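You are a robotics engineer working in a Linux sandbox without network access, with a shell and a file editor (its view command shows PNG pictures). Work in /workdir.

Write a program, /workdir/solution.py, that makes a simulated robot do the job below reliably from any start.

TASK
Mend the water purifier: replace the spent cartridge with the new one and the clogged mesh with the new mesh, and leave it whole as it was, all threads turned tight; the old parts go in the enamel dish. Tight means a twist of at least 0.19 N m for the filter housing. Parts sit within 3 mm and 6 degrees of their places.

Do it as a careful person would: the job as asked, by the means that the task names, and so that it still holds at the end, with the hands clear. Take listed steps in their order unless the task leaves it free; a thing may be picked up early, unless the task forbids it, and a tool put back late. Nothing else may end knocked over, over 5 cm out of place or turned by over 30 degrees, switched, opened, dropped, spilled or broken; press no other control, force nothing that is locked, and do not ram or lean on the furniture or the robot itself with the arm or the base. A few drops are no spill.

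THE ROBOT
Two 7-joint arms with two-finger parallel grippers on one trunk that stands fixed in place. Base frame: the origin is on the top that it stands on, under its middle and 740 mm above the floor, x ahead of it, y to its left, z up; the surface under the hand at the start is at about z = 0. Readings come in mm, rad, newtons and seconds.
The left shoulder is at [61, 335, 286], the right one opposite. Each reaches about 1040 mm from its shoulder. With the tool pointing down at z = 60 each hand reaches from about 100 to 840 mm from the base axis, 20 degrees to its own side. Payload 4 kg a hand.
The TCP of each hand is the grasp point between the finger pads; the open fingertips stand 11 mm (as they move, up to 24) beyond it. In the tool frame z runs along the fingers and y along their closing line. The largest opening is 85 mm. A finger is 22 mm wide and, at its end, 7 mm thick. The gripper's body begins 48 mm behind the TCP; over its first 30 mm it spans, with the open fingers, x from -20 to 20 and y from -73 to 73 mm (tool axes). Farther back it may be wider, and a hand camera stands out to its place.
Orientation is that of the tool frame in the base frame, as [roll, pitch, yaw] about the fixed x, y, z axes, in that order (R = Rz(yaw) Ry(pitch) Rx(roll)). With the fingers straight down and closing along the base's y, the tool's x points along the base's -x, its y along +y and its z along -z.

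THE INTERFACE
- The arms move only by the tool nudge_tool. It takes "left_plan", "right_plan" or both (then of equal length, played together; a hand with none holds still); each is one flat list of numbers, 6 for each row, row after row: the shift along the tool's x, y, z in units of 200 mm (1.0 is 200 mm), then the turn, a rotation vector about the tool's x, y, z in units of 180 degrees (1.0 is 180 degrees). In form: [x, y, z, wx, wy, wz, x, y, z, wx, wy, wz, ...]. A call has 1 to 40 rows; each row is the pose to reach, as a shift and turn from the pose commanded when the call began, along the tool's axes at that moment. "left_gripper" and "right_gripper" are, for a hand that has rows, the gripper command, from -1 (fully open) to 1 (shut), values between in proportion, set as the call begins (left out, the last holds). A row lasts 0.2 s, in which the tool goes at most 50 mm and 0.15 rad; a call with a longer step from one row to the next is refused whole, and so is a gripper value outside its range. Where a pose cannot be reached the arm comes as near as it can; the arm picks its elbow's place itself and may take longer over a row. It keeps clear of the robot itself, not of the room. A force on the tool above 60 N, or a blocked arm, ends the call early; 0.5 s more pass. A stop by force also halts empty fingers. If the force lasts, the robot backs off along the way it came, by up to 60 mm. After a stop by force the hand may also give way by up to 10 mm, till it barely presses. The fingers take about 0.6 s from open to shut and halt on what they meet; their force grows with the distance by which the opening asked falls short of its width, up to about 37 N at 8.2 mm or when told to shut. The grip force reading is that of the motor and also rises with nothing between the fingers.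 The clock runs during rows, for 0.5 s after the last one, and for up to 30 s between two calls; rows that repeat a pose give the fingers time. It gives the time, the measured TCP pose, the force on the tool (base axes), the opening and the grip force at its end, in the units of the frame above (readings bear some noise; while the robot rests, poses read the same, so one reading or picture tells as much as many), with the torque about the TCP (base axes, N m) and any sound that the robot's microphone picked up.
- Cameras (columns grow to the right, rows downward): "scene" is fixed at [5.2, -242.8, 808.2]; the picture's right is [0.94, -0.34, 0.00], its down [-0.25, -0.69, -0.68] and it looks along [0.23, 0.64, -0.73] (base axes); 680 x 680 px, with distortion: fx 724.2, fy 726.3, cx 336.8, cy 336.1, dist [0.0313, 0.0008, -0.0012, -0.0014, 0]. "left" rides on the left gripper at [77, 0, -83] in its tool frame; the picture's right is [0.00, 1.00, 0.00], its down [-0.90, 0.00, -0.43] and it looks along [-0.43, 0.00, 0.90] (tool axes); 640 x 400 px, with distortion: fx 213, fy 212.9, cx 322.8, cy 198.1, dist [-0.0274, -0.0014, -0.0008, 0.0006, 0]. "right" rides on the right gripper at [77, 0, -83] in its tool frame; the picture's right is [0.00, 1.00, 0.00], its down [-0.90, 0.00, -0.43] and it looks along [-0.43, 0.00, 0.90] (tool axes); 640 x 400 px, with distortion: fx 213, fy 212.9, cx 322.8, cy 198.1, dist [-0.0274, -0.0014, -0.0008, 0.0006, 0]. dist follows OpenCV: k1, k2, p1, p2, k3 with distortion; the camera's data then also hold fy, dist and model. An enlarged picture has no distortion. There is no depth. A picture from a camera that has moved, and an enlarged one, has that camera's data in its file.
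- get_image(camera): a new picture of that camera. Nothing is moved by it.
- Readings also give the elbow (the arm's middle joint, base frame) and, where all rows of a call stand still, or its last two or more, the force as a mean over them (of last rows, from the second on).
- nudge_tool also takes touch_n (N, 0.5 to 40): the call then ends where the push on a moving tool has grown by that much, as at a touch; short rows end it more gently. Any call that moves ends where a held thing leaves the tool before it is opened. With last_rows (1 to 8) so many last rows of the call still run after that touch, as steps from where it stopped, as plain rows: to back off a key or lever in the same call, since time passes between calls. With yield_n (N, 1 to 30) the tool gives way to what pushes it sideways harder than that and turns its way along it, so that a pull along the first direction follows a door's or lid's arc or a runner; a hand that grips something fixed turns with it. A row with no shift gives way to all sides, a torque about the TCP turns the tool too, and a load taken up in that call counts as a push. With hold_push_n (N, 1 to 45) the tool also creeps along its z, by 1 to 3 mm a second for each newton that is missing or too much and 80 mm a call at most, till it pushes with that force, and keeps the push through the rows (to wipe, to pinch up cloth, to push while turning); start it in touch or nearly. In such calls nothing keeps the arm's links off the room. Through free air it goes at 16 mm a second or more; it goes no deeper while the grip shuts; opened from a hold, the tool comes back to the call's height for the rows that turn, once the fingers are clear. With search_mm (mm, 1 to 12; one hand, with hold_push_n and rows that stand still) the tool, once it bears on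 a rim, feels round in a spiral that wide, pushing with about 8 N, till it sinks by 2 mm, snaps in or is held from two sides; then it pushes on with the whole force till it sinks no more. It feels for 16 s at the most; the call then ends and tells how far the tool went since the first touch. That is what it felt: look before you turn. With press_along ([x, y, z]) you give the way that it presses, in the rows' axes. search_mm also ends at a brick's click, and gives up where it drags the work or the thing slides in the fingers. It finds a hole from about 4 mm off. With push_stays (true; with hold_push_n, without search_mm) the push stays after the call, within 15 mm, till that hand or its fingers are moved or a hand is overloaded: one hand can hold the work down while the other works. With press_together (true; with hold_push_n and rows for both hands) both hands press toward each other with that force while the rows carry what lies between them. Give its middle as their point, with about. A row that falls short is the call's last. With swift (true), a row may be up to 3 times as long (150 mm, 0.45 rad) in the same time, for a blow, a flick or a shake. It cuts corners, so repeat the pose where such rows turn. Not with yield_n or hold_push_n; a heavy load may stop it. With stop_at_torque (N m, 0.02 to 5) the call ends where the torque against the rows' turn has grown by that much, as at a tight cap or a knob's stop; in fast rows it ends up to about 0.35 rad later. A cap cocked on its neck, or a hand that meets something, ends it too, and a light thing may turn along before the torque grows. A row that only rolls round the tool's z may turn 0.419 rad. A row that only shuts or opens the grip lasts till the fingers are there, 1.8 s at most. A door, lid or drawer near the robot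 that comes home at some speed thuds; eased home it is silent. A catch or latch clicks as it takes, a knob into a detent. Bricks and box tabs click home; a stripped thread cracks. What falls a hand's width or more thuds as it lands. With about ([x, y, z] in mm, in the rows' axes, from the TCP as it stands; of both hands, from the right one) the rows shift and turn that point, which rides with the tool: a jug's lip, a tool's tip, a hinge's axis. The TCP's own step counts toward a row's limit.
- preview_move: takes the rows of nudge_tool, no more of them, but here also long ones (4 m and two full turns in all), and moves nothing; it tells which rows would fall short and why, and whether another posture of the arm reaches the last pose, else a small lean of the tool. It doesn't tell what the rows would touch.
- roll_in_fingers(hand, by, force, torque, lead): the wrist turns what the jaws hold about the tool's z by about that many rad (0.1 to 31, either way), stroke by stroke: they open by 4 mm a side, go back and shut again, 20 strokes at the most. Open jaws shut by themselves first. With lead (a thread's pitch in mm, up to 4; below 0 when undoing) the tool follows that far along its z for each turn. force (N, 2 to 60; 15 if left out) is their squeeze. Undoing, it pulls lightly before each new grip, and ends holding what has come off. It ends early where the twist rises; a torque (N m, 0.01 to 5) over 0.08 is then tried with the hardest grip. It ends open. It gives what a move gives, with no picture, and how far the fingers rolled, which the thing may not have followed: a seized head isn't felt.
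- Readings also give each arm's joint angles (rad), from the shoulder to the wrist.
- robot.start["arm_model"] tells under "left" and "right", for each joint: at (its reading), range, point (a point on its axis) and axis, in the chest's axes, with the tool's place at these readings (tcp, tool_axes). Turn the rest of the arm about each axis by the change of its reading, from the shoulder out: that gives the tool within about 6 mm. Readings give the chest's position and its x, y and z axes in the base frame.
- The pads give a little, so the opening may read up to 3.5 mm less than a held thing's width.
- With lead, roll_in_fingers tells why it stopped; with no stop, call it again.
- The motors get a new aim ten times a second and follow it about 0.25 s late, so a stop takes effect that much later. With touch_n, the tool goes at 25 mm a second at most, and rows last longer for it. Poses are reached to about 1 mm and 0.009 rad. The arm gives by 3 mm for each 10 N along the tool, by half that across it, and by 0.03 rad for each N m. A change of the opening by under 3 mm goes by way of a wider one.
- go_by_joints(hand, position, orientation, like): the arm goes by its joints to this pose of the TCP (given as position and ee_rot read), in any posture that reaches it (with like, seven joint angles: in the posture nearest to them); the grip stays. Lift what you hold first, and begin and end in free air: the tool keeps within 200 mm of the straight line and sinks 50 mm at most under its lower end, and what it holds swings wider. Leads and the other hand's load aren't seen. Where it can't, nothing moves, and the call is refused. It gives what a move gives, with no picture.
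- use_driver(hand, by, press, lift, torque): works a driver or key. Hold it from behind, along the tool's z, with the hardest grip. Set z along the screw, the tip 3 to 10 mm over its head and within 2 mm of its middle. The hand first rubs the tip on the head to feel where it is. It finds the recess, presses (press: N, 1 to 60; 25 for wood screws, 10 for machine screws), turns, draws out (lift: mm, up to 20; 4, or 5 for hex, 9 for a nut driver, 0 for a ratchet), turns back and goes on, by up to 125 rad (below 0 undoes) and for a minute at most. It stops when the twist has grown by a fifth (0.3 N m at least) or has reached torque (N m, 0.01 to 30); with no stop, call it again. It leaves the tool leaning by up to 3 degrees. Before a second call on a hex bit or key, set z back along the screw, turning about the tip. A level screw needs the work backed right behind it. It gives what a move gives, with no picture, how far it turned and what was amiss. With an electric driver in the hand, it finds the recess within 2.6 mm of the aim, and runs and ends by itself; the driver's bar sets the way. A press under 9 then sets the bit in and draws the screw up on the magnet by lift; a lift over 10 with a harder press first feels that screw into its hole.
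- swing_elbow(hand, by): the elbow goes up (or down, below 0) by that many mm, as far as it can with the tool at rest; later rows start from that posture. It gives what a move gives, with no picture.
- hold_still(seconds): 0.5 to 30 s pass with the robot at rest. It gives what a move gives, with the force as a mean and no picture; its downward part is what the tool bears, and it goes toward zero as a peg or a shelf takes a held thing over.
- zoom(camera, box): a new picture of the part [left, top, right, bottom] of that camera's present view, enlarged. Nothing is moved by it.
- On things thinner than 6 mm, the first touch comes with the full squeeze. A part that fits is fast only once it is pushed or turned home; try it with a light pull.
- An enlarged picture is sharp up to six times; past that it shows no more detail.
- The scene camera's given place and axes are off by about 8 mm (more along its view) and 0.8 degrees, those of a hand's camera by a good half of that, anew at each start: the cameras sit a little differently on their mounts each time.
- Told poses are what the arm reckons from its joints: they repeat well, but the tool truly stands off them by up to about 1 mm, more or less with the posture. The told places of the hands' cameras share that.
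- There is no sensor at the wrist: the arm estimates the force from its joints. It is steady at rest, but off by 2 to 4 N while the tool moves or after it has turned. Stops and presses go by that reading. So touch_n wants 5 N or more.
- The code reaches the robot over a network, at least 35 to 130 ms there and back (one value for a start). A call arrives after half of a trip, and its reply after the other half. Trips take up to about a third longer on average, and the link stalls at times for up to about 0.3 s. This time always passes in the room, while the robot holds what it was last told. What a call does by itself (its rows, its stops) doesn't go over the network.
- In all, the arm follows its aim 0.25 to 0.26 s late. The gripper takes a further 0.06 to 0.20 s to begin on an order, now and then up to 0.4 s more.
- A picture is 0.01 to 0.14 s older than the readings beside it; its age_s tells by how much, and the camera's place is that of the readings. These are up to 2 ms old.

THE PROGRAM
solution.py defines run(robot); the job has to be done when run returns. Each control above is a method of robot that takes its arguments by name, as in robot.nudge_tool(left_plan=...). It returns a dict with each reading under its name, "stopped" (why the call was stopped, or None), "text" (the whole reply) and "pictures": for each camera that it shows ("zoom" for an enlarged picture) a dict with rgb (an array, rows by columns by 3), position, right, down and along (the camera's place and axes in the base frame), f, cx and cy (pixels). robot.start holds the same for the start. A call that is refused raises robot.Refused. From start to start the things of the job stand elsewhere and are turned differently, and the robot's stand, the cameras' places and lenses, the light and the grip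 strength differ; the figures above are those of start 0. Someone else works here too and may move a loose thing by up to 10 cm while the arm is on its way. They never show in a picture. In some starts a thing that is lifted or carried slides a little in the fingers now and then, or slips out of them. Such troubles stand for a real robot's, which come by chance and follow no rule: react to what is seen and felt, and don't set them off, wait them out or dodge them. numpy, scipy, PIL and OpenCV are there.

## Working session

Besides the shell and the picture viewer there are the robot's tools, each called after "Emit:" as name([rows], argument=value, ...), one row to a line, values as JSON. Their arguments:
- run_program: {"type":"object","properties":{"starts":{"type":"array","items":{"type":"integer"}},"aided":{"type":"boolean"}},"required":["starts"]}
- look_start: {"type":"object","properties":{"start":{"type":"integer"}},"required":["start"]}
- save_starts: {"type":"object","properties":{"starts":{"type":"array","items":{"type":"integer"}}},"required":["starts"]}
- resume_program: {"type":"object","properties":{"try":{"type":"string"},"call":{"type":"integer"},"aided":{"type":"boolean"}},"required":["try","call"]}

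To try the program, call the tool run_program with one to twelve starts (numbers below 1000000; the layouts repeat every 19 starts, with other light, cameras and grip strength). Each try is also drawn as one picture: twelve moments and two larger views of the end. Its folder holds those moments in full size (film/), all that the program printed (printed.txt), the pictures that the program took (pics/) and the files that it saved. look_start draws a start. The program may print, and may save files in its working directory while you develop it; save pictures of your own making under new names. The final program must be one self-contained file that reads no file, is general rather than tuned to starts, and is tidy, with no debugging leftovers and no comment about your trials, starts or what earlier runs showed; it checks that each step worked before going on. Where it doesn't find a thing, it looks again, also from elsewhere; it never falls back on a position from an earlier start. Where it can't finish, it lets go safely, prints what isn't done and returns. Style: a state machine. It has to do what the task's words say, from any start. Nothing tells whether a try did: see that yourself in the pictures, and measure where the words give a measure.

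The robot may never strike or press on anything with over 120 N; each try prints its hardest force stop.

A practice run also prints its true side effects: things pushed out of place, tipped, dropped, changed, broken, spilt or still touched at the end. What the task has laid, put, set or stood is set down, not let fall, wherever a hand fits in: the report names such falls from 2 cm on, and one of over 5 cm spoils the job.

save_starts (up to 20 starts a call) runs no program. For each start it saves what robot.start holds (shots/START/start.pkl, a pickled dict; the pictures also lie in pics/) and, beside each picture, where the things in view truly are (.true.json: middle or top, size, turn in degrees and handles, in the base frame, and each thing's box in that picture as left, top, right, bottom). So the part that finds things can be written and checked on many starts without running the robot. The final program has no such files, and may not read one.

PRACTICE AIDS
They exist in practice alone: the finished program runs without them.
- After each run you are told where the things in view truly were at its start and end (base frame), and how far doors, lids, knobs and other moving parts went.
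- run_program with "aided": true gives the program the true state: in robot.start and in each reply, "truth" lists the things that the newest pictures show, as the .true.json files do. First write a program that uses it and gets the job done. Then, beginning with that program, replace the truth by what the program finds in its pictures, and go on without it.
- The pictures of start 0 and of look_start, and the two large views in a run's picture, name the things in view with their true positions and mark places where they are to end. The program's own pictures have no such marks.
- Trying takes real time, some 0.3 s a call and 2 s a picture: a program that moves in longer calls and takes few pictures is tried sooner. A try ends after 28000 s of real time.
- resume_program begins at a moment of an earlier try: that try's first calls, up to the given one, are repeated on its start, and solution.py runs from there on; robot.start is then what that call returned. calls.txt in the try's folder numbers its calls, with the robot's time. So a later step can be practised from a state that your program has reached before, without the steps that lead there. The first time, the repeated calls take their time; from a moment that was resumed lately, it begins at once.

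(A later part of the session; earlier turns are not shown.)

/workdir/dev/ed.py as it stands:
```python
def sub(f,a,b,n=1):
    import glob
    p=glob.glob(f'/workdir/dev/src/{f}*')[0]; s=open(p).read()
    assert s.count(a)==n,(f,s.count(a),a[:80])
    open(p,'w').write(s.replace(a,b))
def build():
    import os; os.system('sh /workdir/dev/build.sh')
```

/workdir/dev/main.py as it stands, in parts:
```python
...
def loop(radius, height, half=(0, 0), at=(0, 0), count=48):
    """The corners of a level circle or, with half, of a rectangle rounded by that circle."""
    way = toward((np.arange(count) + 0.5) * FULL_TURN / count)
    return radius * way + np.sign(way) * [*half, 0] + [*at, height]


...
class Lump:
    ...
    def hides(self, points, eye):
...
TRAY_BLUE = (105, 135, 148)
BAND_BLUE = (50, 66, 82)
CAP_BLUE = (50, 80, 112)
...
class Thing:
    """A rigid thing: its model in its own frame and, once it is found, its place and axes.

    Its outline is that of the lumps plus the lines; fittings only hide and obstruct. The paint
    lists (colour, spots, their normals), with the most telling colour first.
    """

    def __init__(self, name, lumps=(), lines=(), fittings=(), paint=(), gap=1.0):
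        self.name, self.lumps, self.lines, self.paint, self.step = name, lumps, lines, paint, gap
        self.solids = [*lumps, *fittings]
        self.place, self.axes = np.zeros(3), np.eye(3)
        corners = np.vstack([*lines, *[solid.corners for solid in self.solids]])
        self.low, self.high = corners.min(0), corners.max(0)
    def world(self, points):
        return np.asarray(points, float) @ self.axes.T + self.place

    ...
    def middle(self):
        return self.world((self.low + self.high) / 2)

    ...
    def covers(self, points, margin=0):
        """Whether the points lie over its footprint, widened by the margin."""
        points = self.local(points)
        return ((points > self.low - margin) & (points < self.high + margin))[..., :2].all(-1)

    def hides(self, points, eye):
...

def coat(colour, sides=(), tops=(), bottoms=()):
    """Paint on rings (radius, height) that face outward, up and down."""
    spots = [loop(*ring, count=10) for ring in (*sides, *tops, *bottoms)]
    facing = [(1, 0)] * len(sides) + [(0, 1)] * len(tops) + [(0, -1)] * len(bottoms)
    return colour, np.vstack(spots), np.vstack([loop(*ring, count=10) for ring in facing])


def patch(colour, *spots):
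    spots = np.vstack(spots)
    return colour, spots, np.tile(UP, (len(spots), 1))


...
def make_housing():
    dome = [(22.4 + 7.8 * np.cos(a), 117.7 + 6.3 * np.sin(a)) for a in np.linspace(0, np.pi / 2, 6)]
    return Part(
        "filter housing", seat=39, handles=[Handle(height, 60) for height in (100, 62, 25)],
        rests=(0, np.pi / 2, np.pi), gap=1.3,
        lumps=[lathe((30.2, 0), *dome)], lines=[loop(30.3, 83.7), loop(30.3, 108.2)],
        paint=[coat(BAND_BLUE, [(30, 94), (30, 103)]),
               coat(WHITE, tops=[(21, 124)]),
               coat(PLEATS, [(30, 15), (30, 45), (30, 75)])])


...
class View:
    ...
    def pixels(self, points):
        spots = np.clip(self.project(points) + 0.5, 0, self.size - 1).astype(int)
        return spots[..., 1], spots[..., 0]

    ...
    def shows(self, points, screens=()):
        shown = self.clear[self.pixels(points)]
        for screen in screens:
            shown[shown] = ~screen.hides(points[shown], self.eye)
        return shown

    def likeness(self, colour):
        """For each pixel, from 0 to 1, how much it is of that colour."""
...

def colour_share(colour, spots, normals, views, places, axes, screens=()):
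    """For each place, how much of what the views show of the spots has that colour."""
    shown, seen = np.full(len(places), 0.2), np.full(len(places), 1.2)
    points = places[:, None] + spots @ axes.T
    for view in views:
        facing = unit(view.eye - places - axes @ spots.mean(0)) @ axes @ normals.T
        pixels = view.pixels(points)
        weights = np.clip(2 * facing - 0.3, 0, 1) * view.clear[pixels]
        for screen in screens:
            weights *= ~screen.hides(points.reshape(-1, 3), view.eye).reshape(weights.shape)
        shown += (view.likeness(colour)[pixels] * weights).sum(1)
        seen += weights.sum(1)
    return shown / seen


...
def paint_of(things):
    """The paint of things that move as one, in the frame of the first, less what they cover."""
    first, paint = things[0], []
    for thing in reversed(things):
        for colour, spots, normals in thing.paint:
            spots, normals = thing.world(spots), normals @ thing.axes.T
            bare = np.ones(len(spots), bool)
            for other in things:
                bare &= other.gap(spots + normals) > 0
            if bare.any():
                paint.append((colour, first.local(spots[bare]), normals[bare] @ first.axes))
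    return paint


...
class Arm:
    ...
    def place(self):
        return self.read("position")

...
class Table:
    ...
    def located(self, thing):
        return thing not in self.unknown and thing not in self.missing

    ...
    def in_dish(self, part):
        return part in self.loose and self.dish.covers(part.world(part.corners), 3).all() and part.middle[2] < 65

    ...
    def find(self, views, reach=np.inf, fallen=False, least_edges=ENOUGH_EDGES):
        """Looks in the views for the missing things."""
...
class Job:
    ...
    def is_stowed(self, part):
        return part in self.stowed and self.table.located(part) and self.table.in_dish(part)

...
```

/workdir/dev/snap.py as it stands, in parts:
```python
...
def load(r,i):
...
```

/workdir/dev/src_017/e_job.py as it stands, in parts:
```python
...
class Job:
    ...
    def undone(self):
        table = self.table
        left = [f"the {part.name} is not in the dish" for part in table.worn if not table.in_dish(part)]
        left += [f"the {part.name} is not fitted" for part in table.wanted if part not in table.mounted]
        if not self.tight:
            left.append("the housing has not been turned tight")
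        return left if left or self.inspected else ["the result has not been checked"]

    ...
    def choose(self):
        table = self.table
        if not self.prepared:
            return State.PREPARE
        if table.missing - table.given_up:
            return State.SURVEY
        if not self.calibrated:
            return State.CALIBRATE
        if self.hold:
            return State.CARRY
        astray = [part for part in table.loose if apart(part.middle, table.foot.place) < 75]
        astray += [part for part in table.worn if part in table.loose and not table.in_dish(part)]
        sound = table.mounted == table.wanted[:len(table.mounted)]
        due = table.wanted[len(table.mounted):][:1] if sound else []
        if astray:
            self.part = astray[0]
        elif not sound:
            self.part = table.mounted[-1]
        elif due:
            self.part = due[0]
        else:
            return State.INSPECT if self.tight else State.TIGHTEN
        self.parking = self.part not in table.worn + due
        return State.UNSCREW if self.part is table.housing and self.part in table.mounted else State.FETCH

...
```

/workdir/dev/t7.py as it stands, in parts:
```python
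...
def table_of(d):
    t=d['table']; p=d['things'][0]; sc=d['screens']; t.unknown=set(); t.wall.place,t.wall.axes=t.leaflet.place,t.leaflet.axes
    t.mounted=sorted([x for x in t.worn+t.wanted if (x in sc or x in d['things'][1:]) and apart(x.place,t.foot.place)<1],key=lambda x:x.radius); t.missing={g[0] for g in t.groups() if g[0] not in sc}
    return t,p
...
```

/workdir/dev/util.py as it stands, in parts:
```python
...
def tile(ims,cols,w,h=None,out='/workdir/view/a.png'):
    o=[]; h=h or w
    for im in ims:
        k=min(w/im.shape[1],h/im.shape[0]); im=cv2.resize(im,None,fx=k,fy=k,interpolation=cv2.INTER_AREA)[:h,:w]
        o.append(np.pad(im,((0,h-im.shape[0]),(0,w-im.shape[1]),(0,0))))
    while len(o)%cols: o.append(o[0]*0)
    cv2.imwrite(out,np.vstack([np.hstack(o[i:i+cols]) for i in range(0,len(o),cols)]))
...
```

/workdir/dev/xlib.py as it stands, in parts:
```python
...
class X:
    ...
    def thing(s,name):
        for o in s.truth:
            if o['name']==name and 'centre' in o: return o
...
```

```bash
cd /workdir/dev/src; cat e_job.py
```

```text
# ---------------------------------------------------------------- the job

PITCH = 3
THREAD = 3 * FULL_TURN
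RUNNING_TWIST, TIGHT_TWIST = 0.12, 0.19
MOST_SETBACKS = 25
MOST_SECONDS = 4500

# Viewpoints as (bearing from the shoulder toward the other arm, distance, turn of the wrist).
OVERVIEWS = ((0.76, 305, 0), (0.5, 210, -1.6), (1.12, 520, -2.1), (1.05, 520, -0.5), (1.15, 445, 1.9), (0.85, 260, 1.9))
FAR_VIEWS = ((0.0, 300, 2), (-0.5, 260, 2), (0.6, 520, 2), (1.25, 590, 2), (1.25, 590, -2), (1.9, 200, -2))
# Views round a place as (bearing from it, counted from the way out from the shoulder, turn of the wrist).
NEAR_VIEWS = ((3.1, 1.3), (1.6, 0), (-1.6, 0), (0, -1.3))
# Views for the calibration as (turn of the wrist, height, offset toward the camera's side, lean).
CLOSE_VIEWS = ((2.2, 215, 0, 0), (1.5, 290, -60, 0), (0.75, 200, -55, 0), (0.3, 190, 10, 0), (0, 200, 0, 0.45),
               (-0.2, 215, -10, -0.35), (-0.8, 215, 0, 0), (-1.5, 290, 30, 0), (-2.2, 200, -45, 0))


class State(Enum):
    PREPARE = auto()
    SURVEY = auto()
    CALIBRATE = auto()
    CHOOSE = auto()
    UNSCREW = auto()
    FETCH = auto()
    SHOVE = auto()
    CARRY = auto()
    SET_DOWN = auto()
    TIGHTEN = auto()
    INSPECT = auto()
    RECOVER = auto()
    GIVE_UP = auto()
    END = auto()


class Job:
    """The state machine: the method named after a state does its work and gives the next state."""

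    def __init__(self, robot):
        self.robot = robot
        self.arm, self.idle = Arm(robot, "right"), Arm(robot, "left")
        self.waiting = np.r_[self.idle.shoulder + [260, 10 * self.idle.side, 405], 0, -0.7]
        self.table = Table(make_stand([self.arm.shoulder, self.idle.shoulder], self.waiting[:3]))
        self.planner = Planner(self.arm, self.table)
        self.prepared = self.calibrated = self.tight = self.inspected = False
        self.engaged = THREAD
        self.part = self.hold = self.delivery = self.heading = None
        self.due, self.stowed, self.vain_surveys = False, set(), 0

    def run(self):
        state, setbacks = State.PREPARE, 0
        while state is not State.END:
            if setbacks > MOST_SETBACKS or self.arm.reading["t"] > MOST_SECONDS:
                state = State.GIVE_UP
            try:
                state = getattr(self, state.name.lower())()
            except (Setback, self.robot.Refused) as trouble:
                print(f"{state.name}: {trouble}")
                setbacks += 1
                state = State.END if state is State.GIVE_UP else State.RECOVER
        undone = self.undone()
        print("Not done: " + "; ".join(undone) if undone else "The purifier is mended.")

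    def undone(self):
        table = self.table
        left = [f"the {part.name} is not in the dish" for part in table.worn if not self.is_stowed(part)]
        left += [f"the {part.name} is not fitted" for part in table.wanted if part not in table.mounted]
        if not self.tight:
            left.append("the housing has not been turned tight")
        return left if left or self.inspected else ["the result has not been checked"]

    def is_stowed(self, part):
        return part in self.stowed and self.table.located(part) and self.table.in_dish(part)

    # -- states

    def prepare(self):
        for arm in (self.idle, self.arm):
            arm.sync()
            with suppress(Setback):
                arm.go(raised(arm.pose, 410), step=40)
        if not (self.idle.take_posture(self.waiting) and self.arm.take_posture(self.viewpoint(*OVERVIEWS[0], 400))):
            raise Setback("the arms cannot take their working postures")
        self.prepared = True
        return State.CHOOSE

    def choose(self):
        table = self.table
        if not self.prepared:
            return State.PREPARE
        if table.missing:
            return State.SURVEY
        if not self.calibrated:
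            return State.CALIBRATE
        if self.hold:
            return State.CARRY
        astray = [part for part in table.loose if apart(part.middle, table.foot.place) < 75]
        astray += [part for part in table.worn if part in table.loose and not self.is_stowed(part)]
        sound = table.mounted == table.wanted[:len(table.mounted)]
        due = table.wanted[len(table.mounted):][:1] if sound else []
        if astray:
            self.part = astray[0]
        elif not sound:
            self.part = table.mounted[-1]
        elif due:
            self.part = due[0]
        else:
            return State.INSPECT if self.tight else State.TIGHTEN
        self.due = self.part in table.worn + due
        return State.UNSCREW if self.part is table.housing and self.part in table.mounted else State.FETCH

    def survey(self):
        """Looks for what is missing: round its last place, over the table, then farther afield."""
        table, views = self.table, []
        lost = [group[0] for group in table.groups() if group[0] in table.missing - table.unknown]
        if not self.calibrated:
            table.overviews = self.look_from(OVERVIEWS, (350 - 20 * self.vain_surveys, 290))
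            self.arm.camera.balance(table.overviews)
            table.find(table.overviews, least_edges=0.22)
            table.wall.place, table.wall.axes = table.leaflet.place, table.leaflet.axes
        elif lost:
            views = self.look_from(self.viewpoints_round(lost[0].middle), (270, 350))
            table.find(views, 250, fallen=True, least_edges=0.48)
            if table.refresh(views):
                table.find(views, 250, fallen=True, least_edges=0.48)
        for viewpoints in (OVERVIEWS, FAR_VIEWS):
            if self.calibrated and table.missing:
                views += self.look_from(viewpoints, (350, 290))
                table.find(views, fallen=True)
        if self.calibrated:
            table.missing -= {table.leaflet, table.tray}
        self.vain_surveys = self.vain_surveys + 1 if table.missing else 0
        if self.vain_surveys < 3:
            return State.CHOOSE
        print("Nowhere to be seen: " + ", ".join(sorted(thing.name for thing in table.missing)))
        return State.GIVE_UP

    def calibrate(self):
        """Calibrates the camera on the purifier, and then finds all things in the overviews."""
        table, views = self.table, []
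        for turn, height, offset, lean in CLOSE_VIEWS:
            heading = bearing(table.foot.place - self.arm.shoulder) - self.arm.side * turn
            if self.try_to_reach(np.r_[table.foot.place + offset * toward(heading) + height * UP, heading, lean]):
                views.append(self.look(table.purifier[1:], 25))
        if len(views) < 5 or calibrate(self.arm.camera, table.purifier, views, table.screens()) < ENOUGH_EDGES:
            self.arm.camera.error = np.zeros(7)
            table.miss(table.foot)
        self.calibrated = True
        table.missing = {table.foot, table.leaflet} | table.unknown
        table.find(table.overviews, 45)
        return State.CHOOSE

    def unscrew(self):
        """Eases the housing loose, runs it up its thread, and lifts it if the foot stays down."""
        arm, table = self.arm, self.table
        heading, sweep = self.reach_housing(1)
        self.tight = False
        for _ in range(6):
            if self.engaged > THREAD - 0.5 and self.feel_twist(heading, 0.3) > RUNNING_TWIST:
                self.engaged = THREAD - 0.3
        goal = min(-0.4, self.engaged - 1.5)
        while self.engaged > goal + 0.01:
            self.grip_housing(heading)
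            self.turn_housing(min(sweep, self.engaged - goal))
        arm.relax()
        pose = arm.pose
        arm.go(shifted(pose, 14 * UP), step=4)
        foot = Body([table.foot])
        fit(foot, [self.look()], table.screens(), (5, 5, 14, 0, 0, 0.3))
        risen = table.foot.place[2] - foot.pivot[2]
        foot.put(np.zeros(6))
        if risen > 7:
            arm.feel(shifted(pose, -3 * UP), 2, pose[2] + 2)
            raise Setback("the thread still holds")
        self.engaged = 0
        return self.take(Hold(table.housing, table.housing.handle.width, pose[:3], tool_axes(pose)))

    def fetch(self):
        arm, table, part = self.arm, self.table, self.part
        grip, way = self.planner.pick(part, self.due)
        if grip is None and part in table.mounted:
            raise Setback(f"no grip on the {part.name} is within reach")
        if grip is None:
            return State.SHOVE
        arm.travel(way)
        arm.jaws(grip.handle.width + PLAY)
        if self.glance():
            return State.CHOOSE
        view = self.look([table.neck, part] if part in table.mounted else [part])
        if part in table.mounted:
            table.measure_purifier(view)
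        table.measure(part, view)
        poses = self.planner.grip_poses(part, grip.handle, grip.lean)
        poses = poses[unlike(poses, grip.pose) < 1]
        if not len(poses):
            raise Setback(f"the {part.name} needs another grip than it seemed")
        pose = poses[unlike(poses, grip.pose).argmin()]
        self.planner.tried.append(pose)
        self.descend(part, pose)
        arm.line_up(pose)
        self.close_on(part, grip.handle.width)
        hold = Hold(part, grip.handle.width, arm.place, arm.axes)
        hold.offset[1] = 0
        return self.take(hold)

    def shove(self):
        """Shoves a part that has fallen where the fingers cannot get round it."""
        arm, part = self.arm, self.part
        start, end, way = self.planner.shove(part)
        self.planner.tried.append(start)
        arm.travel(way)
        arm.jaws(0)
        self.table.missing.add(part)
        self.descend(part, start)
        arm.play(line(arm.pose, end, 4), touch_n=7)
        arm.go(self.planner.over(arm.pose, part))
        arm.jaws(WIDEST)
        return State.CHOOSE

    def carry(self):
        table = self.table
        self.measure_hold()
        self.delivery, way = self.planner.deliver(self.hold, self.due)
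        self.arm.travel(way)
        self.measure_hold()
        if self.glance():
            return State.CHOOSE
        if self.delivery.final and self.part in table.wanted:
            table.measure_purifier(self.look(table.purifier[1:]))
            self.delivery = self.delivery._replace(spot=table.foot.world(self.part.seat * UP))
        return State.SET_DOWN

    def set_down(self):
        """Feels the part down onto its spot, lets go and looks how it stands."""
        arm, table, part, spot = self.arm, self.table, self.part, self.delivery.spot
        fitting = self.delivery.final and part in table.wanted
        entry = table.stack_top + 7 if fitting else spot[2] + 14
        tries = np.vstack([np.zeros((2, 3)), loop(1.5, 0, count=5)]) if fitting else np.zeros((2, 3))
        self.planner.tried.append(self.delivery.pose)
        arm.go(self.pose_for(spot, CARRY_HEIGHT))
        self.lower(self.pose_for(spot, entry))
        self.measure_hold()
        self.check_unmoved()
        for offset in tries:
            arm.line_up(self.pose_for(spot + offset, entry - 3), self.hold.offset)
            pose = self.pose_for(spot + offset, spot[2])
            arm.feel(shifted(pose, -8 * UP), 2.5, pose[2] + 2)
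            self.measure_hold()
            if part.bottom < spot[2] + (2.5 if fitting else 5):
                break
            entry = part.bottom + 7
            arm.go(shifted(arm.pose, 6 * UP))
        else:
            table.missing.add(table.dish if self.delivery.final and not fitting else table.foot)
            raise Setback(f"the {part.name} does not go down")
        self.let_go()
        if self.delivery.final:
            self.stowed.add(part)
        if self.delivery.tilt:
            table.missing.add(part)
            return State.CHOOSE
        table.measure(part, self.look([part]))
        if fitting:
            if apart(part.place, spot) > 4 or part.place[2] > spot[2] + 3 or part.axes[2, 2] < 0.997:
                raise Setback(f"the {part.name} is not in its seat")
            table.mount(part, part.seat)
        self.planner.tried.clear()
        table.confirmed.clear()
        return State.CHOOSE

    def tighten(self):
        """Runs the housing down its thread, then goes on in short strokes until their twists show it tight."""
        arm, table, housing = self.arm, self.table, self.table.housing
        heading, sweep = self.reach_housing(-1)
        free, hardest, excess = True, 0, 0
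        while excess < 0.65 and self.engaged < THREAD + np.pi:
            if free and self.engaged < THREAD - 0.9:
                self.grip_housing(heading)
                free = self.turn_housing(-min(sweep, THREAD - 0.8 - self.engaged), stop_at_torque=0.6)
            else:
                twist = self.feel_twist(heading, -0.15)
                hardest, excess = max(hardest, twist), max(excess + twist - RUNNING_TWIST, 0)
                free = excess == 0
        print(f"The housing took a twist of {hardest:.2f} N m.")
        self.tight, self.engaged = hardest > TIGHT_TWIST, min(self.engaged, THREAD)
        arm.jaws(WIDEST)
        arm.go(self.planner.over(arm.pose, housing))
        return State.INSPECT

    def inspect(self):
        """Checks the housing and the dish once more, and takes the hand away."""
        table, housing = self.table, self.table.housing
        if self.glance():
            return State.CHOOSE
        table.measure(housing, self.look([housing]))
        if housing.place[2] > table.foot.place[2] + SHUT_HEIGHT + 3:
            print("The housing has not come down: it is set on afresh.")
            self.part, self.due = housing, True
            return State.UNSCREW
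        way = table.dish.place - self.arm.shoulder
        any(self.try_to_reach(self.viewpoint(-self.arm.side * bearing(way), distance, -1.5, 260))
            for distance in np.arange(np.hypot(*way[:2]), 200, -50))
        if self.glance():
            return State.CHOOSE
        self.try_to_reach(self.viewpoint(*OVERVIEWS[0], 350))
        self.inspected = True
        return State.END

    def recover(self):
        """Gets the hand clear, with the part if it is still in the fingers."""
        arm, table = self.arm, self.table
        arm.wait(1)
        if self.hold and not self.holds(self.hold.width):
            table.missing.add(self.part)
            self.hold.follow(arm.place, arm.axes)
            self.part.place = table.floor(self.part.place)
            self.hold = table.held = None
        if self.hold:
            self.lift()
        else:
            arm.jaws(min(max(arm.opening, 45) + 12, WIDEST))
            arm.go(raised(arm.pose, CARRY_HEIGHT + 50))
        return State.CHOOSE

    def give_up(self):
        """Sets down what the hand holds, lets go and withdraws."""
        arm = self.arm
        self.recover()
        if self.hold:
            try:
                self.delivery, way = self.planner.deliver(self.hold, due=False)
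                arm.travel(way)
                arm.go(self.pose_for(self.delivery.spot, CARRY_HEIGHT))
            except Setback as trouble:
                print(f"The {self.part.name} is set down where it is: {trouble}")
            arm.feel(arm.pose * [1, 1, 0, 1, 1], 4, 0)
            self.let_go()
        return State.END

    # -- steps that the states share

    def viewpoint(self, angle, distance, turn, height):
        angle, turn = -self.arm.side * angle, -self.arm.side * turn
        return np.r_[(self.arm.shoulder + distance * toward(angle))[:2], height, angle + turn, 0]

    def viewpoints_round(self, place):
        way = place - self.arm.shoulder
        ways = [(way + 120 * toward(bearing(way) + angle), turn) for angle, turn in NEAR_VIEWS]
        return [(-self.arm.side * bearing(way), max(np.hypot(*way[:2]), 210), turn) for way, turn in ways]

    def look_from(self, viewpoints, heights):
        """Takes a wide view from each viewpoint, or from as near to it as the hand can get."""
        views = []
        for angle, distance, turn in viewpoints:
            if any(self.try_to_reach(self.viewpoint(angle, nearer, turn, height))
                   for nearer in np.arange(distance, 199, -70) for height in heights):
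                views.append(self.look())
        return views or [self.look()]

    def try_to_reach(self, pose):
        balls = np.vstack([hand_balls(WIDEST), *([self.hold.balls()] if self.hold else [])])
        if self.arm.ease(pose) < 0 or self.planner.clearance(pose[None], balls)[0] < 15:
            return False
        way = self.planner.route(pose, self.hold)
        if way is not None:
            self.arm.travel(way)
        return way is not None

    def look(self, *framing):
        if self.hold:
            self.hold.follow(self.arm.place, self.arm.axes)
        return self.arm.look(*framing)

    def glance(self):
        """Takes a wide look round; tells whether something has moved or gone."""
        table = self.table
        before = [(group[0], group[0].world(group[0].high), group[0].place) for group in table.groups()]
        return table.refresh([self.look()]) or any(
            max(apart(thing.world(thing.high), corner) / 2, apart(thing.place, place)) > 8 for thing, corner, place in before)

    def check_unmoved(self):
        if self.glance():
            raise Setback("things have been moved")

    def lower(self, pose):
        if not self.arm.feel(pose, 4.5, pose[2] + 2):
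            raise Setback("something is in the way down")

    def descend(self, part, pose):
        """Lowers the fingers beside the part, with a last look before they get there."""
        self.arm.go(self.planner.over(pose, part))
        self.lower(raised(pose, part.top + 30))
        self.check_unmoved()
        self.lower(shifted(pose, 2 * UP))

    def holds(self, width):
        return abs(self.arm.opening - width + 1) < 4

    def close_on(self, part, width):
        self.arm.jaws(0)
        if not self.holds(width):
            raise Setback(f"the fingers missed the {part.name}")

    def take(self, hold):
        self.hold, self.table.held = hold, hold.part
        self.table.unmount(hold.part)
        self.stowed.discard(hold.part)
        self.lift()
        return State.CARRY

    def let_go(self):
        self.arm.jaws(self.hold.width + PLAY)
        self.hold = self.table.held = None
        self.arm.go(self.planner.over(self.arm.pose, self.part))

    def lift(self):
        arm = self.arm
        arm.sync()
        lowest = (arm.place + self.hold.balls()[:, :3] @ arm.axes.T)[:, 2].min()
        arm.go(shifted(arm.pose, max(CARRY_HEIGHT - lowest, 0) * UP), step=12)

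    def measure_hold(self):
        """Looks how the part sits in the fingers now."""
        arm, part = self.arm, self.part
        if not self.holds(self.hold.width):
            raise Setback(f"the {part.name} has slipped out")
        view = self.look([part])
        body = Body([part], arm.place, arm.axes @ turned(0.0, self.hold.lean))
        if fit(body, [view], self.table.screens(), (8, 1.2, 14, 0.015, 0.2, 0)) > ENOUGH_EDGES:
            self.hold = Hold(part, self.hold.width, arm.place, arm.axes)
        self.hold.follow(arm.place, arm.axes)

    def pose_for(self, spot, height):
        """The pose that holds the part at that height over the spot, in the way that was planned."""
        planned = self.delivery.pose
        pose = self.hold.poses(np.array([[*spot[:2], height]]), planned[3:4], self.delivery.tilt)[0]
        if abs(pose[4] - planned[4]) > 0.25:
            raise Setback(f"the {self.part.name} has turned in the fingers")
        return pose

    def housing_grip(self, heading):
        """The pose that grips the housing at the height to which its thread has brought it."""
        housing = self.table.housing
        self.table.mount(housing, housing.seat - PITCH * np.clip(self.engaged, 0, THREAD) / FULL_TURN)
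        return np.r_[housing.world(housing.handle.height * UP), heading, 0]

    def reach_housing(self, direction):
        """Sets the open fingers round the housing; gives the first heading and the angle of a stroke."""
        table = self.table
        self.arm.jaws(table.housing.handle.width + PLAY)
        heading, sweep, way = self.planner.strokes(direction)
        self.arm.travel(way)
        self.check_unmoved()
        table.measure_purifier(self.look(table.purifier[1:]))
        self.descend(table.housing, self.housing_grip(heading))
        self.heading = heading
        return heading, sweep

    def grip_housing(self, heading):
        """Takes a fresh grip at the start of a stroke, and bears down a little so that the foot stays put."""
        arm = self.arm
        if self.heading != heading:
            arm.jaws(self.table.housing.handle.width + PLAY)
            arm.roll(heading - self.heading, 3, rest=0)
            self.heading = heading
        arm.line_up(self.housing_grip(heading))
        self.close_on(self.table.housing, self.table.housing.handle.width)
        arm.play(shifted(arm.pose, -3 * UP)[None], rest=0)

    def feel_twist(self, heading, angle):
        """Makes a short stroke; its twist is what the torque loses when the resting hand lets go."""
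        self.grip_housing(heading)
        self.turn_housing(angle, step=0.05)
        loaded = self.arm.read("wrist_torque")[2]
        self.arm.jaws(self.table.housing.handle.width + PLAY)
        return np.sign(angle) * (self.arm.read("wrist_torque")[2] - loaded)

    def turn_housing(self, angle, **options):
        arm, height = self.arm, self.housing_grip(0)[2]
        before, self.engaged = self.engaged, self.engaged - angle
        through = arm.roll(angle, self.housing_grip(0)[2] - height, **options)
        if not through:
            angle = angle / 2 + wrap(arm.pose[3] - self.heading - angle / 2)
            self.engaged = before - angle
        self.heading += angle
        if not through and "stop_at_torque" not in options:
            raise Setback(arm.reading["stopped"])
        return through


def run(robot):
    Job(robot).run()
```

```bash
cd /workdir/dev; cat wrap.py ed.py t7.py sum.sh faults.sh build.sh
```

```text
"""dev wrapper: logs calls, fits and truth; saves snapshots"""
import resource, sys, time, pickle, copy, traceback, os, shutil
import numpy as np, cv2
sys.path.insert(0,'/workdir/dev')
import main as M
from scipy.spatial.transform import Rotation as Rot
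NAMES={'new cartridge':'cartridge','new mesh':'mesh','leaflet':'water purifier leaflet','purifier':'purifier foot'}
f=lambda v,d=1:'['+','.join(f'{a:.{d}f}' for a in v)+']'
class Robot:
    def __init__(s,r,log): s.r=r; s.start=r.start; s.Refused=r.Refused; s.log=log; s.n=0; s.truth={}; s.t=0; s.note(r.start); s.job=None
    def note(s,r):
        s.t=r.get('t',s.t)
        for o in r.get('truth') or []:
            if 'centre' in o: s.truth[o['name']]=dict(o,n=s.n)
    def __getattr__(s,name):
        def call(**k):
            s.n+=1
            try: r=getattr(s.r,name)(**k)
            except s.r.Refused as e: s.log(f'#{s.n} {name} REFUSED {str(e)[:300]}'); raise
            s.note(r); h=s.job.arm.hand if s.job else 'right'
            ex={a:b for a,b in r.items() if not(a.startswith(('left_','right_','chest','stopped ','stops so')) or a in('text','pictures','truth','t') or 'joints allow' in a) and b is not None}
            if name=='preview_move':
                if any('fall short' in a for a in r): s.log(f'#{s.n} preview SHORT {str(ex)[:400]}')
            elif h+'_position' in r:
                R=Rot.from_euler('xyz',r[h+'_ee_rot']).as_matrix(); o={a.replace(h+'_',''):(len(b)//6 if a.endswith('plan') else round(b,2)) for a,b in k.items() if a.endswith('plan') or isinstance(b,(int,float))}
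                s.log(f"  #{s.n} {name[:5]} {str(o).replace(' ','').replace(chr(39),'')} {f(r[h+'_position'])} h{np.arctan2(R[0,1],-R[1,1]):.3f} l{np.arctan2(-R[2,0],-R[2,2]):.3f} F{f(r.get(h+'_mean force',r[h+'_wrist_force']))} Tz{r[h+'_wrist_torque'][2]} w{r[h+'_grip_width']} g{r[h+'_gripper_force']:.0f} q3 {r[h+'_joint angles'][2]:.2f} "+(str(ex).replace("the force on the tool changed by as much as was asked; the commanded pose now lies on the row's line, as far along as the tool got",'touch')[:300] if ex else ''))
            return r
        return call
def slim(v):
    v=copy.copy(v); v.slopes={}; v.likenesses={}; v.__dict__.pop('clear',None); v.rgb=None; return v
def instrument(robot):
    out=open('log.txt','w'); t0=time.time(); os.makedirs('snap',exist_ok=True); shutil.copy('/workdir/dev/main.py','main_used.py')
    def log(x): out.write(f'{rb.t:5.0f} {x}\n'); out.flush()
    rb=Robot(robot,log); count=[0,0]; depth=[0]
    def err(t):
        o=rb.truth.get(NAMES.get(t.name,t.name))
        if not o: return ''
        m=t.world([20,2.5,56]) if t.name=='purifier' else t.middle
        return f" err{f(m-o['centre'])} tilt{o['tilt']}"+(f" yaw{o['yaw']:.0f}" if not isinstance(t,M.Part) else '')+('' if o['n']==rb.n else '(old)')
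    def desc(t): return f"{t.name} {f(t.place)} "+(f"ax{f(t.axes[:,2],3)}" if isinstance(t,M.Part) else f"yaw{np.degrees(M.bearing(t.axes[:,0])):.1f}")+err(t)
    def snap(kind,**k):
        count[0]+=1; k['views']=[slim(v) for v in k['views']]; pickle.dump(dict(k,kind=kind,truth=rb.truth,n=rb.n),open(f'snap/s{count[0]:03d}.pkl','wb')); return count[0]
    look=M.Arm.look
    def look2(self,*a,**k):
        v=look(self,*a,**k); count[1]+=1; v.file=f'v{count[1]:03d}.png'; v.tool=(self.place,self.axes,self.opening); cv2.imwrite('snap/'+v.file,v.rgb[:,:,::-1]); return v
    M.Arm.look=look2
    st=lambda things:[(t.name,t.place.copy(),t.axes.copy()) for t in things]
    fit,search,cal=M.fit,M.search,M.calibrate
    def fit2(body,views,screens,span):
        if depth[0]: return fit(body,views,screens,span)
        i=snap('fit',things=st(body.things),pivot=body.pivot,frame=body.frame,views=views,screens=st(screens),span=span,by=sys._getframe(1).f_code.co_name); p=body.things[0].place
        q=fit(body,views,screens,span); log(f's{i} {sys._getframe(1).f_code.co_name} {views[-1].file[:4]} q{q:.2f} d{f((body.things[0].place-p)@body.frame)} '+desc(body.things[0])+(' | '+body.things[-1].name+err(body.things[-1]) if len(body.things)>1 else '')); return q
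    def search2(things,views,screens,*options):
        i=snap('search',things=st(things),views=views,screens=st(screens)); depth[0]+=1; t=time.time()
        q=search(things,views,screens,*options); depth[0]-=1; log(f's{i} SEARCH {len(views)} views to {views[-1].file[:4]} q{f(q,2)} {time.time()-t:.0f}s '+desc(things[0])); return q
    def cal2(camera,things,views,screens):
        i=snap('cal',things=st(things),views=views,screens=st(screens)); depth[0]+=1
        q=cal(camera,things,views,screens); depth[0]-=1; log(f's{i} CAL {len(views)} q{q:.2f} {f(camera.error*[1,1,1,1e3,1e3,1e3,1e3])} '+desc(things[-1])); return q
    M.fit,M.search,M.calibrate=fit2,search2,cal2
    pick,deliver=M.Planner.pick,M.Planner.deliver
    def pick2(self,*a,**k):
        g,w=pick(self,*a,**k); log(f'PLAN grip h{g.handle.height} d{g.handle.depth} lean{g.lean} cost{g.cost:.1f} {f(g.pose,2)}' if g else 'PLAN no grip'); return g,w
    def deliver2(self,*a,**k):
        d,w=deliver(self,*a,**k); log(f'PLAN deliver final{d.final} tilt{d.tilt:.2f} cost{d.cost:.1f} {f(d.pose,2)}'); return d,w
    M.Planner.pick,M.Planner.deliver=pick2,deliver2
    for s in M.State:
        n=s.name.lower()
        if hasattr(M.Job,n) and n!='choose':
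            def mk(fn,n):
                def g(self):
                    log(f'== {n.upper()} {self.part.name if self.part else ""} (after call {rb.n}, real {time.time()-t0:.0f}s cpu {time.process_time():.0f}s {resource.getrusage(0).ru_maxrss//1000}MB)')
                    r=[(o,o.robot) for o in (self,self.arm,self.idle)]; ov=self.table.overviews
                    for o,_ in r: o.robot=None
                    self.table.overviews=[slim(v) for v in ov]; pickle.dump(self,open(f'snap/job{rb.n:04d}_{n}.pkl','wb')); self.table.overviews=ov
                    for o,x in r: o.robot=x
                    try: return fn(self)
                    except M.Setback as e: log(f'!! SETBACK {e}'); raise
                return g
            setattr(M.Job,n,mk(getattr(M.Job,n),n))
    return rb,log
def run(robot,job_file=None,state=None,hook=None):
    rb,log=instrument(robot)
    try:
        if job_file:
            job=pickle.load(open(job_file,'rb')); r=robot.hold_still(seconds=.5)
            for o in (job,job.arm,job.idle): o.robot=rb
            job.arm.reading=job.idle.reading=r; job.arm.sync()
            for v in job.table.overviews: v.rgb=cv2.imread(os.path.dirname(job_file)+'/'+v.file)[:,:,::-1].copy()
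            first=[state or 'CHOOSE']; prep=M.Job.prepare
            M.Job.prepare=lambda self:M.State[first.pop()] if first else prep(self)
        else: job=M.Job(rb)
        rb.job=job
        if hook: hook(job,rb,log)
        job.run(); log('END '+str(job.undone()))
    except Exception: log('CRASH '+traceback.format_exc())
    print(' '*3000)

def dropper(which,height=110):
    """lets go of the parts at the given (name, nth regular lift) during the lift"""
    def hook(job,rb,log):
        lift=M.Job.lift; todo=set(which)
        def lift2(self):
            t=self.table; key=self.part.name+('' if self.part not in (t.housing,t.retainer) else ' on' if self.due else ' off')
            if key in todo:
                todo.discard(key); a=self.arm; a.sync(); a.go(M.shifted(a.pose,height*M.UP),step=12); log(f'!! DROP {key}'); a.jaws(85); a.jaws(0)
                raise M.Setback('the held thing left the tool')
            lift(self)
        M.Job.lift=lift2
    return hook
LIFTS=['filter housing off','retainer off','clogged mesh','spent cartridge','new cartridge','new mesh','retainer on','filter housing on']

def faults(seed,drops=2,shifts=2):
    """random mid-carry drops and shifts of the belief (as if things had been moved after the last look)"""
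    def hook(job,rb,log):
        rng=np.random.default_rng(seed); t=job.table
        key=lambda:job.part.name+('' if job.part not in (t.housing,t.retainer) else ' on' if job.due else ' off')
        D=set(rng.choice(LIFTS,drops,replace=False))
        S=set(rng.choice(['fetch new cartridge','fetch new mesh','fetch retainer on','fetch filter housing on','fetch spent cartridge','put clogged mesh','put spent cartridge','put new cartridge','put new mesh','put retainer on','put filter housing on','reach'],shifts,replace=False))
        log(f'!! FAULTS {sorted(map(str,D))} {sorted(map(str,S))}')
        def shift(things):
            for _ in range(200):
                d=M.toward(rng.uniform(0,6.28))*rng.uniform(15,100)
                pts=np.vstack([x.world(l.corners) for x in things for l in x.solids])+d+[0,0,3]
                if t.gap(pts,things).min()>25 : break
            else: d=d/np.linalg.norm(d)*15
            for x in things: x.place=x.place+d
            log(f'!! SHIFT {things[0].name} {f(d)}'); return d
        travel=M.Arm.travel
        def travel2(a,way):
            if job.hold and sys._getframe(1).f_code.co_name=='carry' and key() in D:
                D.discard(key()); k=int(rng.integers(1,max(2,len(way)-1))); travel(a,way[:k]); a.play(way[k:k+3] if k<len(way) else way[-1:],rest=0,**{a.hand+'_gripper':-1.0}); log(f'!! DROP {key()} at {f(way[k-1][:3])}'); a.jaws(0)
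                raise M.Setback('the held thing left the tool')
            travel(a,way)
        M.Arm.travel=travel2
        descend=M.Job.descend
        def descend2(self,part,pose):
            by=sys._getframe(1).f_code.co_name; k='reach' if by=='reach_housing' else by+' '+key()
            if k in S:
                S.discard(k); pose[:3]+=shift(t.purifier if part in t.mounted else [part])
            descend(self,part,pose)
        M.Job.descend=descend2
        put=M.Job.set_down
        def put2(self):
            if 'put '+key() in S and self.delivery.final:
                S.discard('put '+key()); d=shift(t.purifier if self.part in t.wanted else [t.dish]+[p for p in t.worn if t.in_dish(p)])
                self.delivery=self.delivery._replace(spot=self.delivery.spot+d)
            return put(self)
        M.Job.set_down=put2
    return hook
def sub(f,a,b,n=1):
    import glob
    p=glob.glob(f'/workdir/dev/src/{f}*')[0]; s=open(p).read()
    assert s.count(a)==n,(f,s.count(a),a[:80])
    open(p,'w').write(s.replace(a,b))
def build():
    import os; os.system('sh /workdir/dev/build.sh')
"""redo a logged search with the present code: t7.py run:snap ..."""
from snap import *
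N={'new cartridge':'cartridge','new mesh':'mesh','leaflet':'water purifier leaflet','purifier':'purifier foot'}
def table_of(d):
    t=d['table']; p=d['things'][0]; sc=d['screens']; t.unknown=set(); t.wall.place,t.wall.axes=t.leaflet.place,t.leaflet.axes
    t.mounted=sorted([x for x in t.worn+t.wanted if (x in sc or x in d['things'][1:]) and apart(x.place,t.foot.place)<1],key=lambda x:x.radius); t.missing={g[0] for g in t.groups() if g[0] not in sc}
    return t,p
s0=M.search
def s2(things,*a):
    t0=time.time(); q=s0(things,*a); t=things[0]; o=d['truth'].get(N.get(t.name,t.name))
    print(a_,t.name,f"{q[0]:.2f}/{q[1]:.2f} at",t.middle,'err',t.middle-o['centre'] if o else '',f"tilt {np.degrees(np.arccos(np.clip(t.axes[2,2],-1,1))):.0f}/{o and o['tilt']} {time.time()-t0:.0f}s",flush=True); return q
M.search=s2
if __name__=='__main__':
  for a_ in sys.argv[1:]:
    r,i=a_.split(':'); d=load(r,int(i)); t,p=table_of(d); t.find(d['views'],250 if len(d['views'])<5 else np.inf,True)
#!/bin/sh
# summary of a batch: sum.sh 017
for d in $(ls -d /workdir/runs/$1_start* | sort -V); do echo "--- $(basename $d): $(grep -E 'END|CRASH' $d/log.txt | cut -c1-200) previews short: $(grep -c 'preview SHORT' $d/log.txt)"; grep -E '!!|REFUSED' $d/log.txt | cut -c1-130; grep -A30 CRASH $d/log.txt | tail -6; done
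#!/bin/sh
# faults.sh NNN [start] : faults, setbacks and searches of a batch
for d in $(ls -d /workdir/runs/$1_start${2:-*} | sort -V); do echo "--- $(basename $d) $(grep -E ' END |CRASH' $d/log.txt | cut -c1-160)"; awk '/== UNSCREW/{f=1} /CRASH/{c=1} c||/GIVE_UP|REFUSED|== SHOVE|== CHANGE/{print;next} f&&/!!|SEARCH/&&!/SETBACK the held/' $d/log.txt | sed -E 's/SEARCH //; s/ views to//; s/ ax\[[^]]*\]//; s/!! //; s/SETBACK/SB/; s/^ +//; s/(\[|,)(-?[0-9][0-9]+)\.[0-9]/\1\2/g' | cut -c1-${4:-110} | head -${3:-22}; done
#!/bin/sh
cat /workdir/dev/src/*.py > /workdir/dev/main.py
```

```bash
cd /workdir/dev; cat snap.py | head -60; python snap.py 022_start138 234
```

```text
"""load fit snapshots of a run"""
from util import *
import os
def run_dir(r): return r if r.startswith('/') else f'/workdir/runs/{r}'
def load(r,i):
    d=pickle.load(open(f'{run_dir(r)}/snap/s{i:03d}.pkl','rb'))
    for v in d['views']: v.rgb=cv2.imread(f'{run_dir(r)}/snap/{v.file}')[:,:,::-1].copy(); v.fingers=v.tool[0]+hand_hulls(v.tool[2])@v.tool[1].T
    t=Table(make_stand([np.array([60,330,286.]),np.array([60,-330,286.])],np.array([320,340,690.])))
    by={x.name:x for x in [t.stand,t.wall,t.leaflet,t.foot,t.neck,t.dish,t.tray,*t.wanted,*t.worn]}
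    for k in ('screens','things'):
        for n,p,a in d[k]: by[n].place,by[n].axes=p,a
        d[k]=[by[n] for n,_,_ in d[k]]
    d['table']=t; return d
def show(r,i,crop=False):
    d=load(r,i)
    if d['kind']=='fit': q=fit(Body(d['things'],d['pivot'],d['frame']),d['views'],d['screens'],d['span'])
    else: q=0
    return draw(d['views'][-1],[d['things']],d['screens'],crop=crop,text=f's{i} {q:.2f}')
if __name__=='__main__':
    r=sys.argv[1]; ims=[]
    for a in sys.argv[2:]:
        if a[0]=='v': im=cv2.imread(f'{run_dir(r)}/snap/v{int(a[1:]):03d}.png'); cv2.putText(im,a,(5,20),0,.6,(0,255,255),2); ims.append(im)
        else: ims.append(show(r,int(a)))
    n=len(ims); c=1 if n==1 else 2 if n<=4 else 3; w={1:1100,2:700,3:520}[c]
    tile(ims,c,w,int(w*.625))
```

View /workdir/view/a.png

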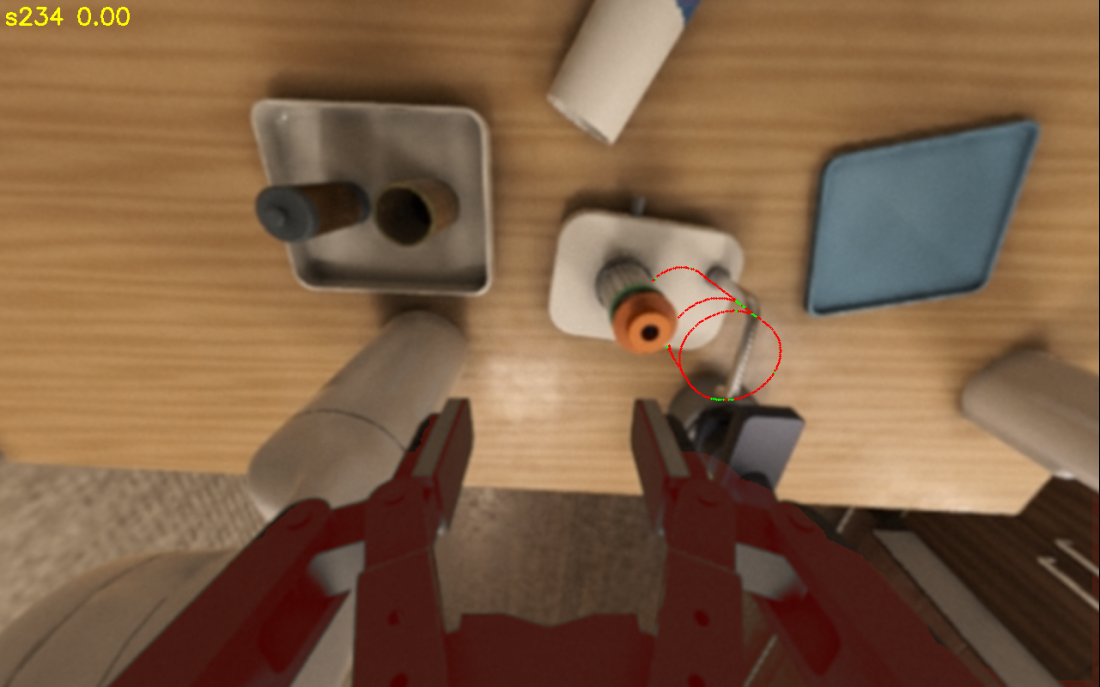

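```bash
cd /workdir/dev; cp -r src src_022; cat > /tmp/m.py <<'EOF'
from ed import *
# 1. no stowed set
sub('e_','''        self.due, self.stowed, self.vain_surveys = False, set(), 0''','''        self.due, self.vain_surveys = False, 0''')
sub('e_','''if not self.is_stowed(part)]
        left +=''','''if not table.in_dish(part)]
        left +=''')
sub('e_','''    def is_stowed(self, part):
        return part in self.stowed and self.table.located(part) and self.table.in_dish(part)

''','')
sub('e_','''if part in table.loose and not self.is_stowed(part)]''','''if part in table.loose and not table.in_dish(part)]''')
sub('e_','''        if self.delivery.final:
            self.stowed.add(part)
''','')
sub('e_','''        self.stowed.discard(hold.part)
''','')
sub('d_','''        return part in self.loose and self.dish.covers(part.world(part.corners), 3).all() and part.middle[2] < 65''',
'''        return part in self.loose and self.located(part) and part.middle[2] < 65 \\
            and self.dish.covers(part.world(part.corners), 3).all()''')
# 2. several colours in a layer
sub('a_','''    lists (colour, spots, their normals), with the most telling colour first.''','''    lists layers (the colours that it may show, spots, their normals), the most telling first.''')
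sub('a_','''def coat(colour, sides=(), tops=(), bottoms=()):''','''def coat(colours, sides=(), tops=(), bottoms=()):''')
sub('a_','''    return colour, np.vstack(spots), np.vstack([loop''','''    return colours, np.vstack(spots), np.vstack([loop''')
sub('a_','''    return colour, spots, np.tile(UP''','''    return [colour], spots, np.tile(UP''')
for c in ('caps','pleats','rings','wire','ORANGE','BAND_BLUE','GREY'):
    sub('a_',f'coat({c},',f'coat([{c}],')
sub('a_','coat(WHITE, tops','coat([WHITE, PLEATS], tops')
sub('a_','coat(PLEATS, [(30','coat([WHITE, PLEATS], [(30')
sub('b_','''def colour_share(colour, spots, normals, views, places, axes, screens=()):
    """For each place, how much of what the views show of the spots has that colour."""''','''def colour_share(colours, spots, normals, views, places, axes, screens=()):
    """For each place, how much of what the views show of the spots has one of the colours."""''')
sub('b_','''(view.likeness(colour)[pixels] * weights)''','''(np.max([view.likeness(colour)[pixels] for colour in colours], 0) * weights)''')
sub('b_','''        for colour, spots, normals in thing.paint:''','''        for colours, spots, normals in thing.paint:''')
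sub('b_','''paint.append((colour, first''','''paint.append((colours, first''')
build()
EOF
python - < /tmp/m.py; grep -n "SEARCH" ../runs/019*/log.txt ../runs/022*/log.txt | grep housing | cut -c1-200; time python t7.py 022_start138:234 022_start137:200 022_start134:205
```

```text
../runs/019_start104/log.txt:98:  232 s16 SEARCH 4 views to v022 q[0.81,0.77] 13s filter housing [205.3,116.7,39.0] ax[0.000,0.000,1.000] err[-0.7,-0.3,0.0] tilt0
../runs/019_start106/log.txt:103:  244 s17 SEARCH 4 views to v022 q[0.76,0.66] 12s filter housing [314.9,134.9,39.0] ax[0.000,0.000,1.000] err[-0.1,-0.1,0.0] tilt0
../runs/019_start108/log.txt:417:  576 s124 SEARCH 4 views to v092 q[0.85,0.71] 6s filter housing [387.5,80.2,0.0] ax[0.000,0.000,1.000] err[0.5,0.2,0.0] tilt0
../runs/019_start109/log.txt:95:  234 s14 SEARCH 4 views to v022 q[0.81,0.71] 14s filter housing [218.8,64.4,39.0] ax[0.000,0.000,1.000] err[-2.2,0.4,0.0] tilt0
../runs/019_start111/log.txt:421:  596 s125 SEARCH 4 views to v093 q[0.84,0.74] 7s filter housing [236.0,-81.8,4.0] ax[0.000,0.000,1.000] err[1.0,0.2,0.0] tilt0
../runs/019_start113/log.txt:540:  728 s167 SEARCH 4 views to v116 q[0.88,0.73] 6s filter housing [282.1,79.2,0.0] ax[0.000,0.000,1.000] err[-0.9,0.2,0.0] tilt0
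../runs/022_start134/log.txt:560:  705 s205 SEARCH 3 views to v129 q[0.39,0.38] 14s filter housing [382.1,-5.6,30.1] ax[0.208,-0.978,0.000] err[-17.0,67.8,0.1] tilt90
../runs/022_start134/log.txt:573:  739 s211 SEARCH 9 views to v135 q[0.81,0.42] 15s filter housing [425.4,-192.8,30.1] ax[-0.242,0.970,0.000] err[-1.7,1.4,0.1] tilt90
../runs/022_start134/log.txt:594:  799 s213 SEARCH 4 views to v140 q[0.85,0.42] 7s filter housing [409.7,-141.9,30.1] ax[-0.139,0.990,0.000] err[-0.9,1.5,0.1] tilt90
../runs/022_start134/log.txt:622:  847 s222 SEARCH 4 views to v145 q[0.84,0.43] 6s filter housing [416.5,-198.1,30.1] ax[-0.131,0.991,0.000] err[-1.6,2.4,0.1] tilt90
../runs/022_start134/log.txt:703:  947 s257 SEARCH 3 views to v164 q[0.85,0.38] 5s filter housing [24.5,167.3,30.1] ax[0.982,-0.190,0.000] err[-1.6,0.6,0.1] tilt90
../runs/022_start135/log.txt:644:  902 s218 SEARCH 4 views to v159 q[0.82,0.68] 6s filter housing [354.3,111.7,0.0] ax[0.000,0.000,1.000] err[0.3,0.7,0.0] tilt0
../runs/022_start137/log.txt:499:  652 s180 SEARCH 3 views to v114 q[0.86,0.75] 6s filter housing [74.7,167.0,0.0] ax[0.000,0.000,1.000] err[-2.3,0.0,0.0] tilt0
../runs/022_start137/log.txt:552:  715 s200 SEARCH 4 views to v129 q[0.50,0.80] 14s filter housing [465.3,75.9,30.1] ax[-0.997,-0.079,0.000] err[66.5,6.0,0.1] tilt90
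../runs/022_start137/log.txt:578:  764 s210 SEARCH 4 views to v135 q[0.87,0.46] 6s filter housing [273.7,61.2,30.1] ax[0.997,0.074,0.000] err[-1.4,0.9,0.1] tilt90
../runs/022_start138/log.txt:605:  738 s234 SEARCH 3 views to v140 q[0.52,0.81] 8s filter housing [452.4,92.3,30.1] ax[-0.885,0.466,0.000] err[59.6,-32.8,0.1] tilt90
../runs/022_start139/log.txt:585:  804 s221 SEARCH 4 views to v143 q[0.81,0.45] 9s filter housing [294.2,6.5,30.1] ax[0.941,-0.339,0.000] err[0.5,-0.5,0.1] tilt90
022_start138:234 filter housing 0.89/0.50 at [337.83 153.02  30.14] err [-0.17 -0.98  0.14] tilt 90/90 6s
022_start137:200 filter housing 0.88/0.51 at [336.01  65.95  30.14] err [-0.99  0.95  0.14] tilt 90/90 13s
022_start134:205 filter housing 0.42/0.57 at [ 394.3  -134.61   30.14] err [-17.7   -0.61   0.14] tilt 90/90 9s
real	0m28.558s
user	0m53.047s
sys	0m0.115s
```

```bash
cd /workdir/dev; cat > /tmp/m.py <<'EOF'
import sys
sys.argv=['x']
import t7
from t7 import *
for a in ['022_start138:234','022_start137:200','022_start139:221','022_start134:213']:
    t7.a_=a
    r,i=a.split(':'); d=load(r,int(i)); t,p=table_of(d); t.find(d['views'],250,True)
    for layer in paint_of([p]):
        print([round(float(colour_share([c],*layer[1:],d['views'],p.place[None],p.axes)[0]),2) for c in (BAND_BLUE,CAP_BLUE,WHITE,PLEATS,TRAY_BLUE)])
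    pts=p.world(loop(30,98,count=12))
    for v in d['views'][:2]:
        ok=v.shows(pts)&~p.hides(pts+(pts-p.world([0,0,98]))*.05,v.eye)
        print(v.rgb[v.pixels(pts[ok])].tolist(), v.camera.cast)
EOF
python - < /tmp/m.py; python snap.py 022_start134 v127 v128 v129
```

```text
Traceback (most recent call last):
  File "<stdin>", line 7, in <module>
  File "/workdir/dev/main.py", line 1047, in find
    edges, colours = search(
                     ~~~~~~^
  File "/workdir/dev/t7.py", line 10, in s2
    t0=time.time(); q=s0(things,*a); t=things[0]; o=d['truth'].get(N.get(t.name,t.name))
                                                    ^
NameError: name 'd' is not defined. Did you mean: 'id'?
```

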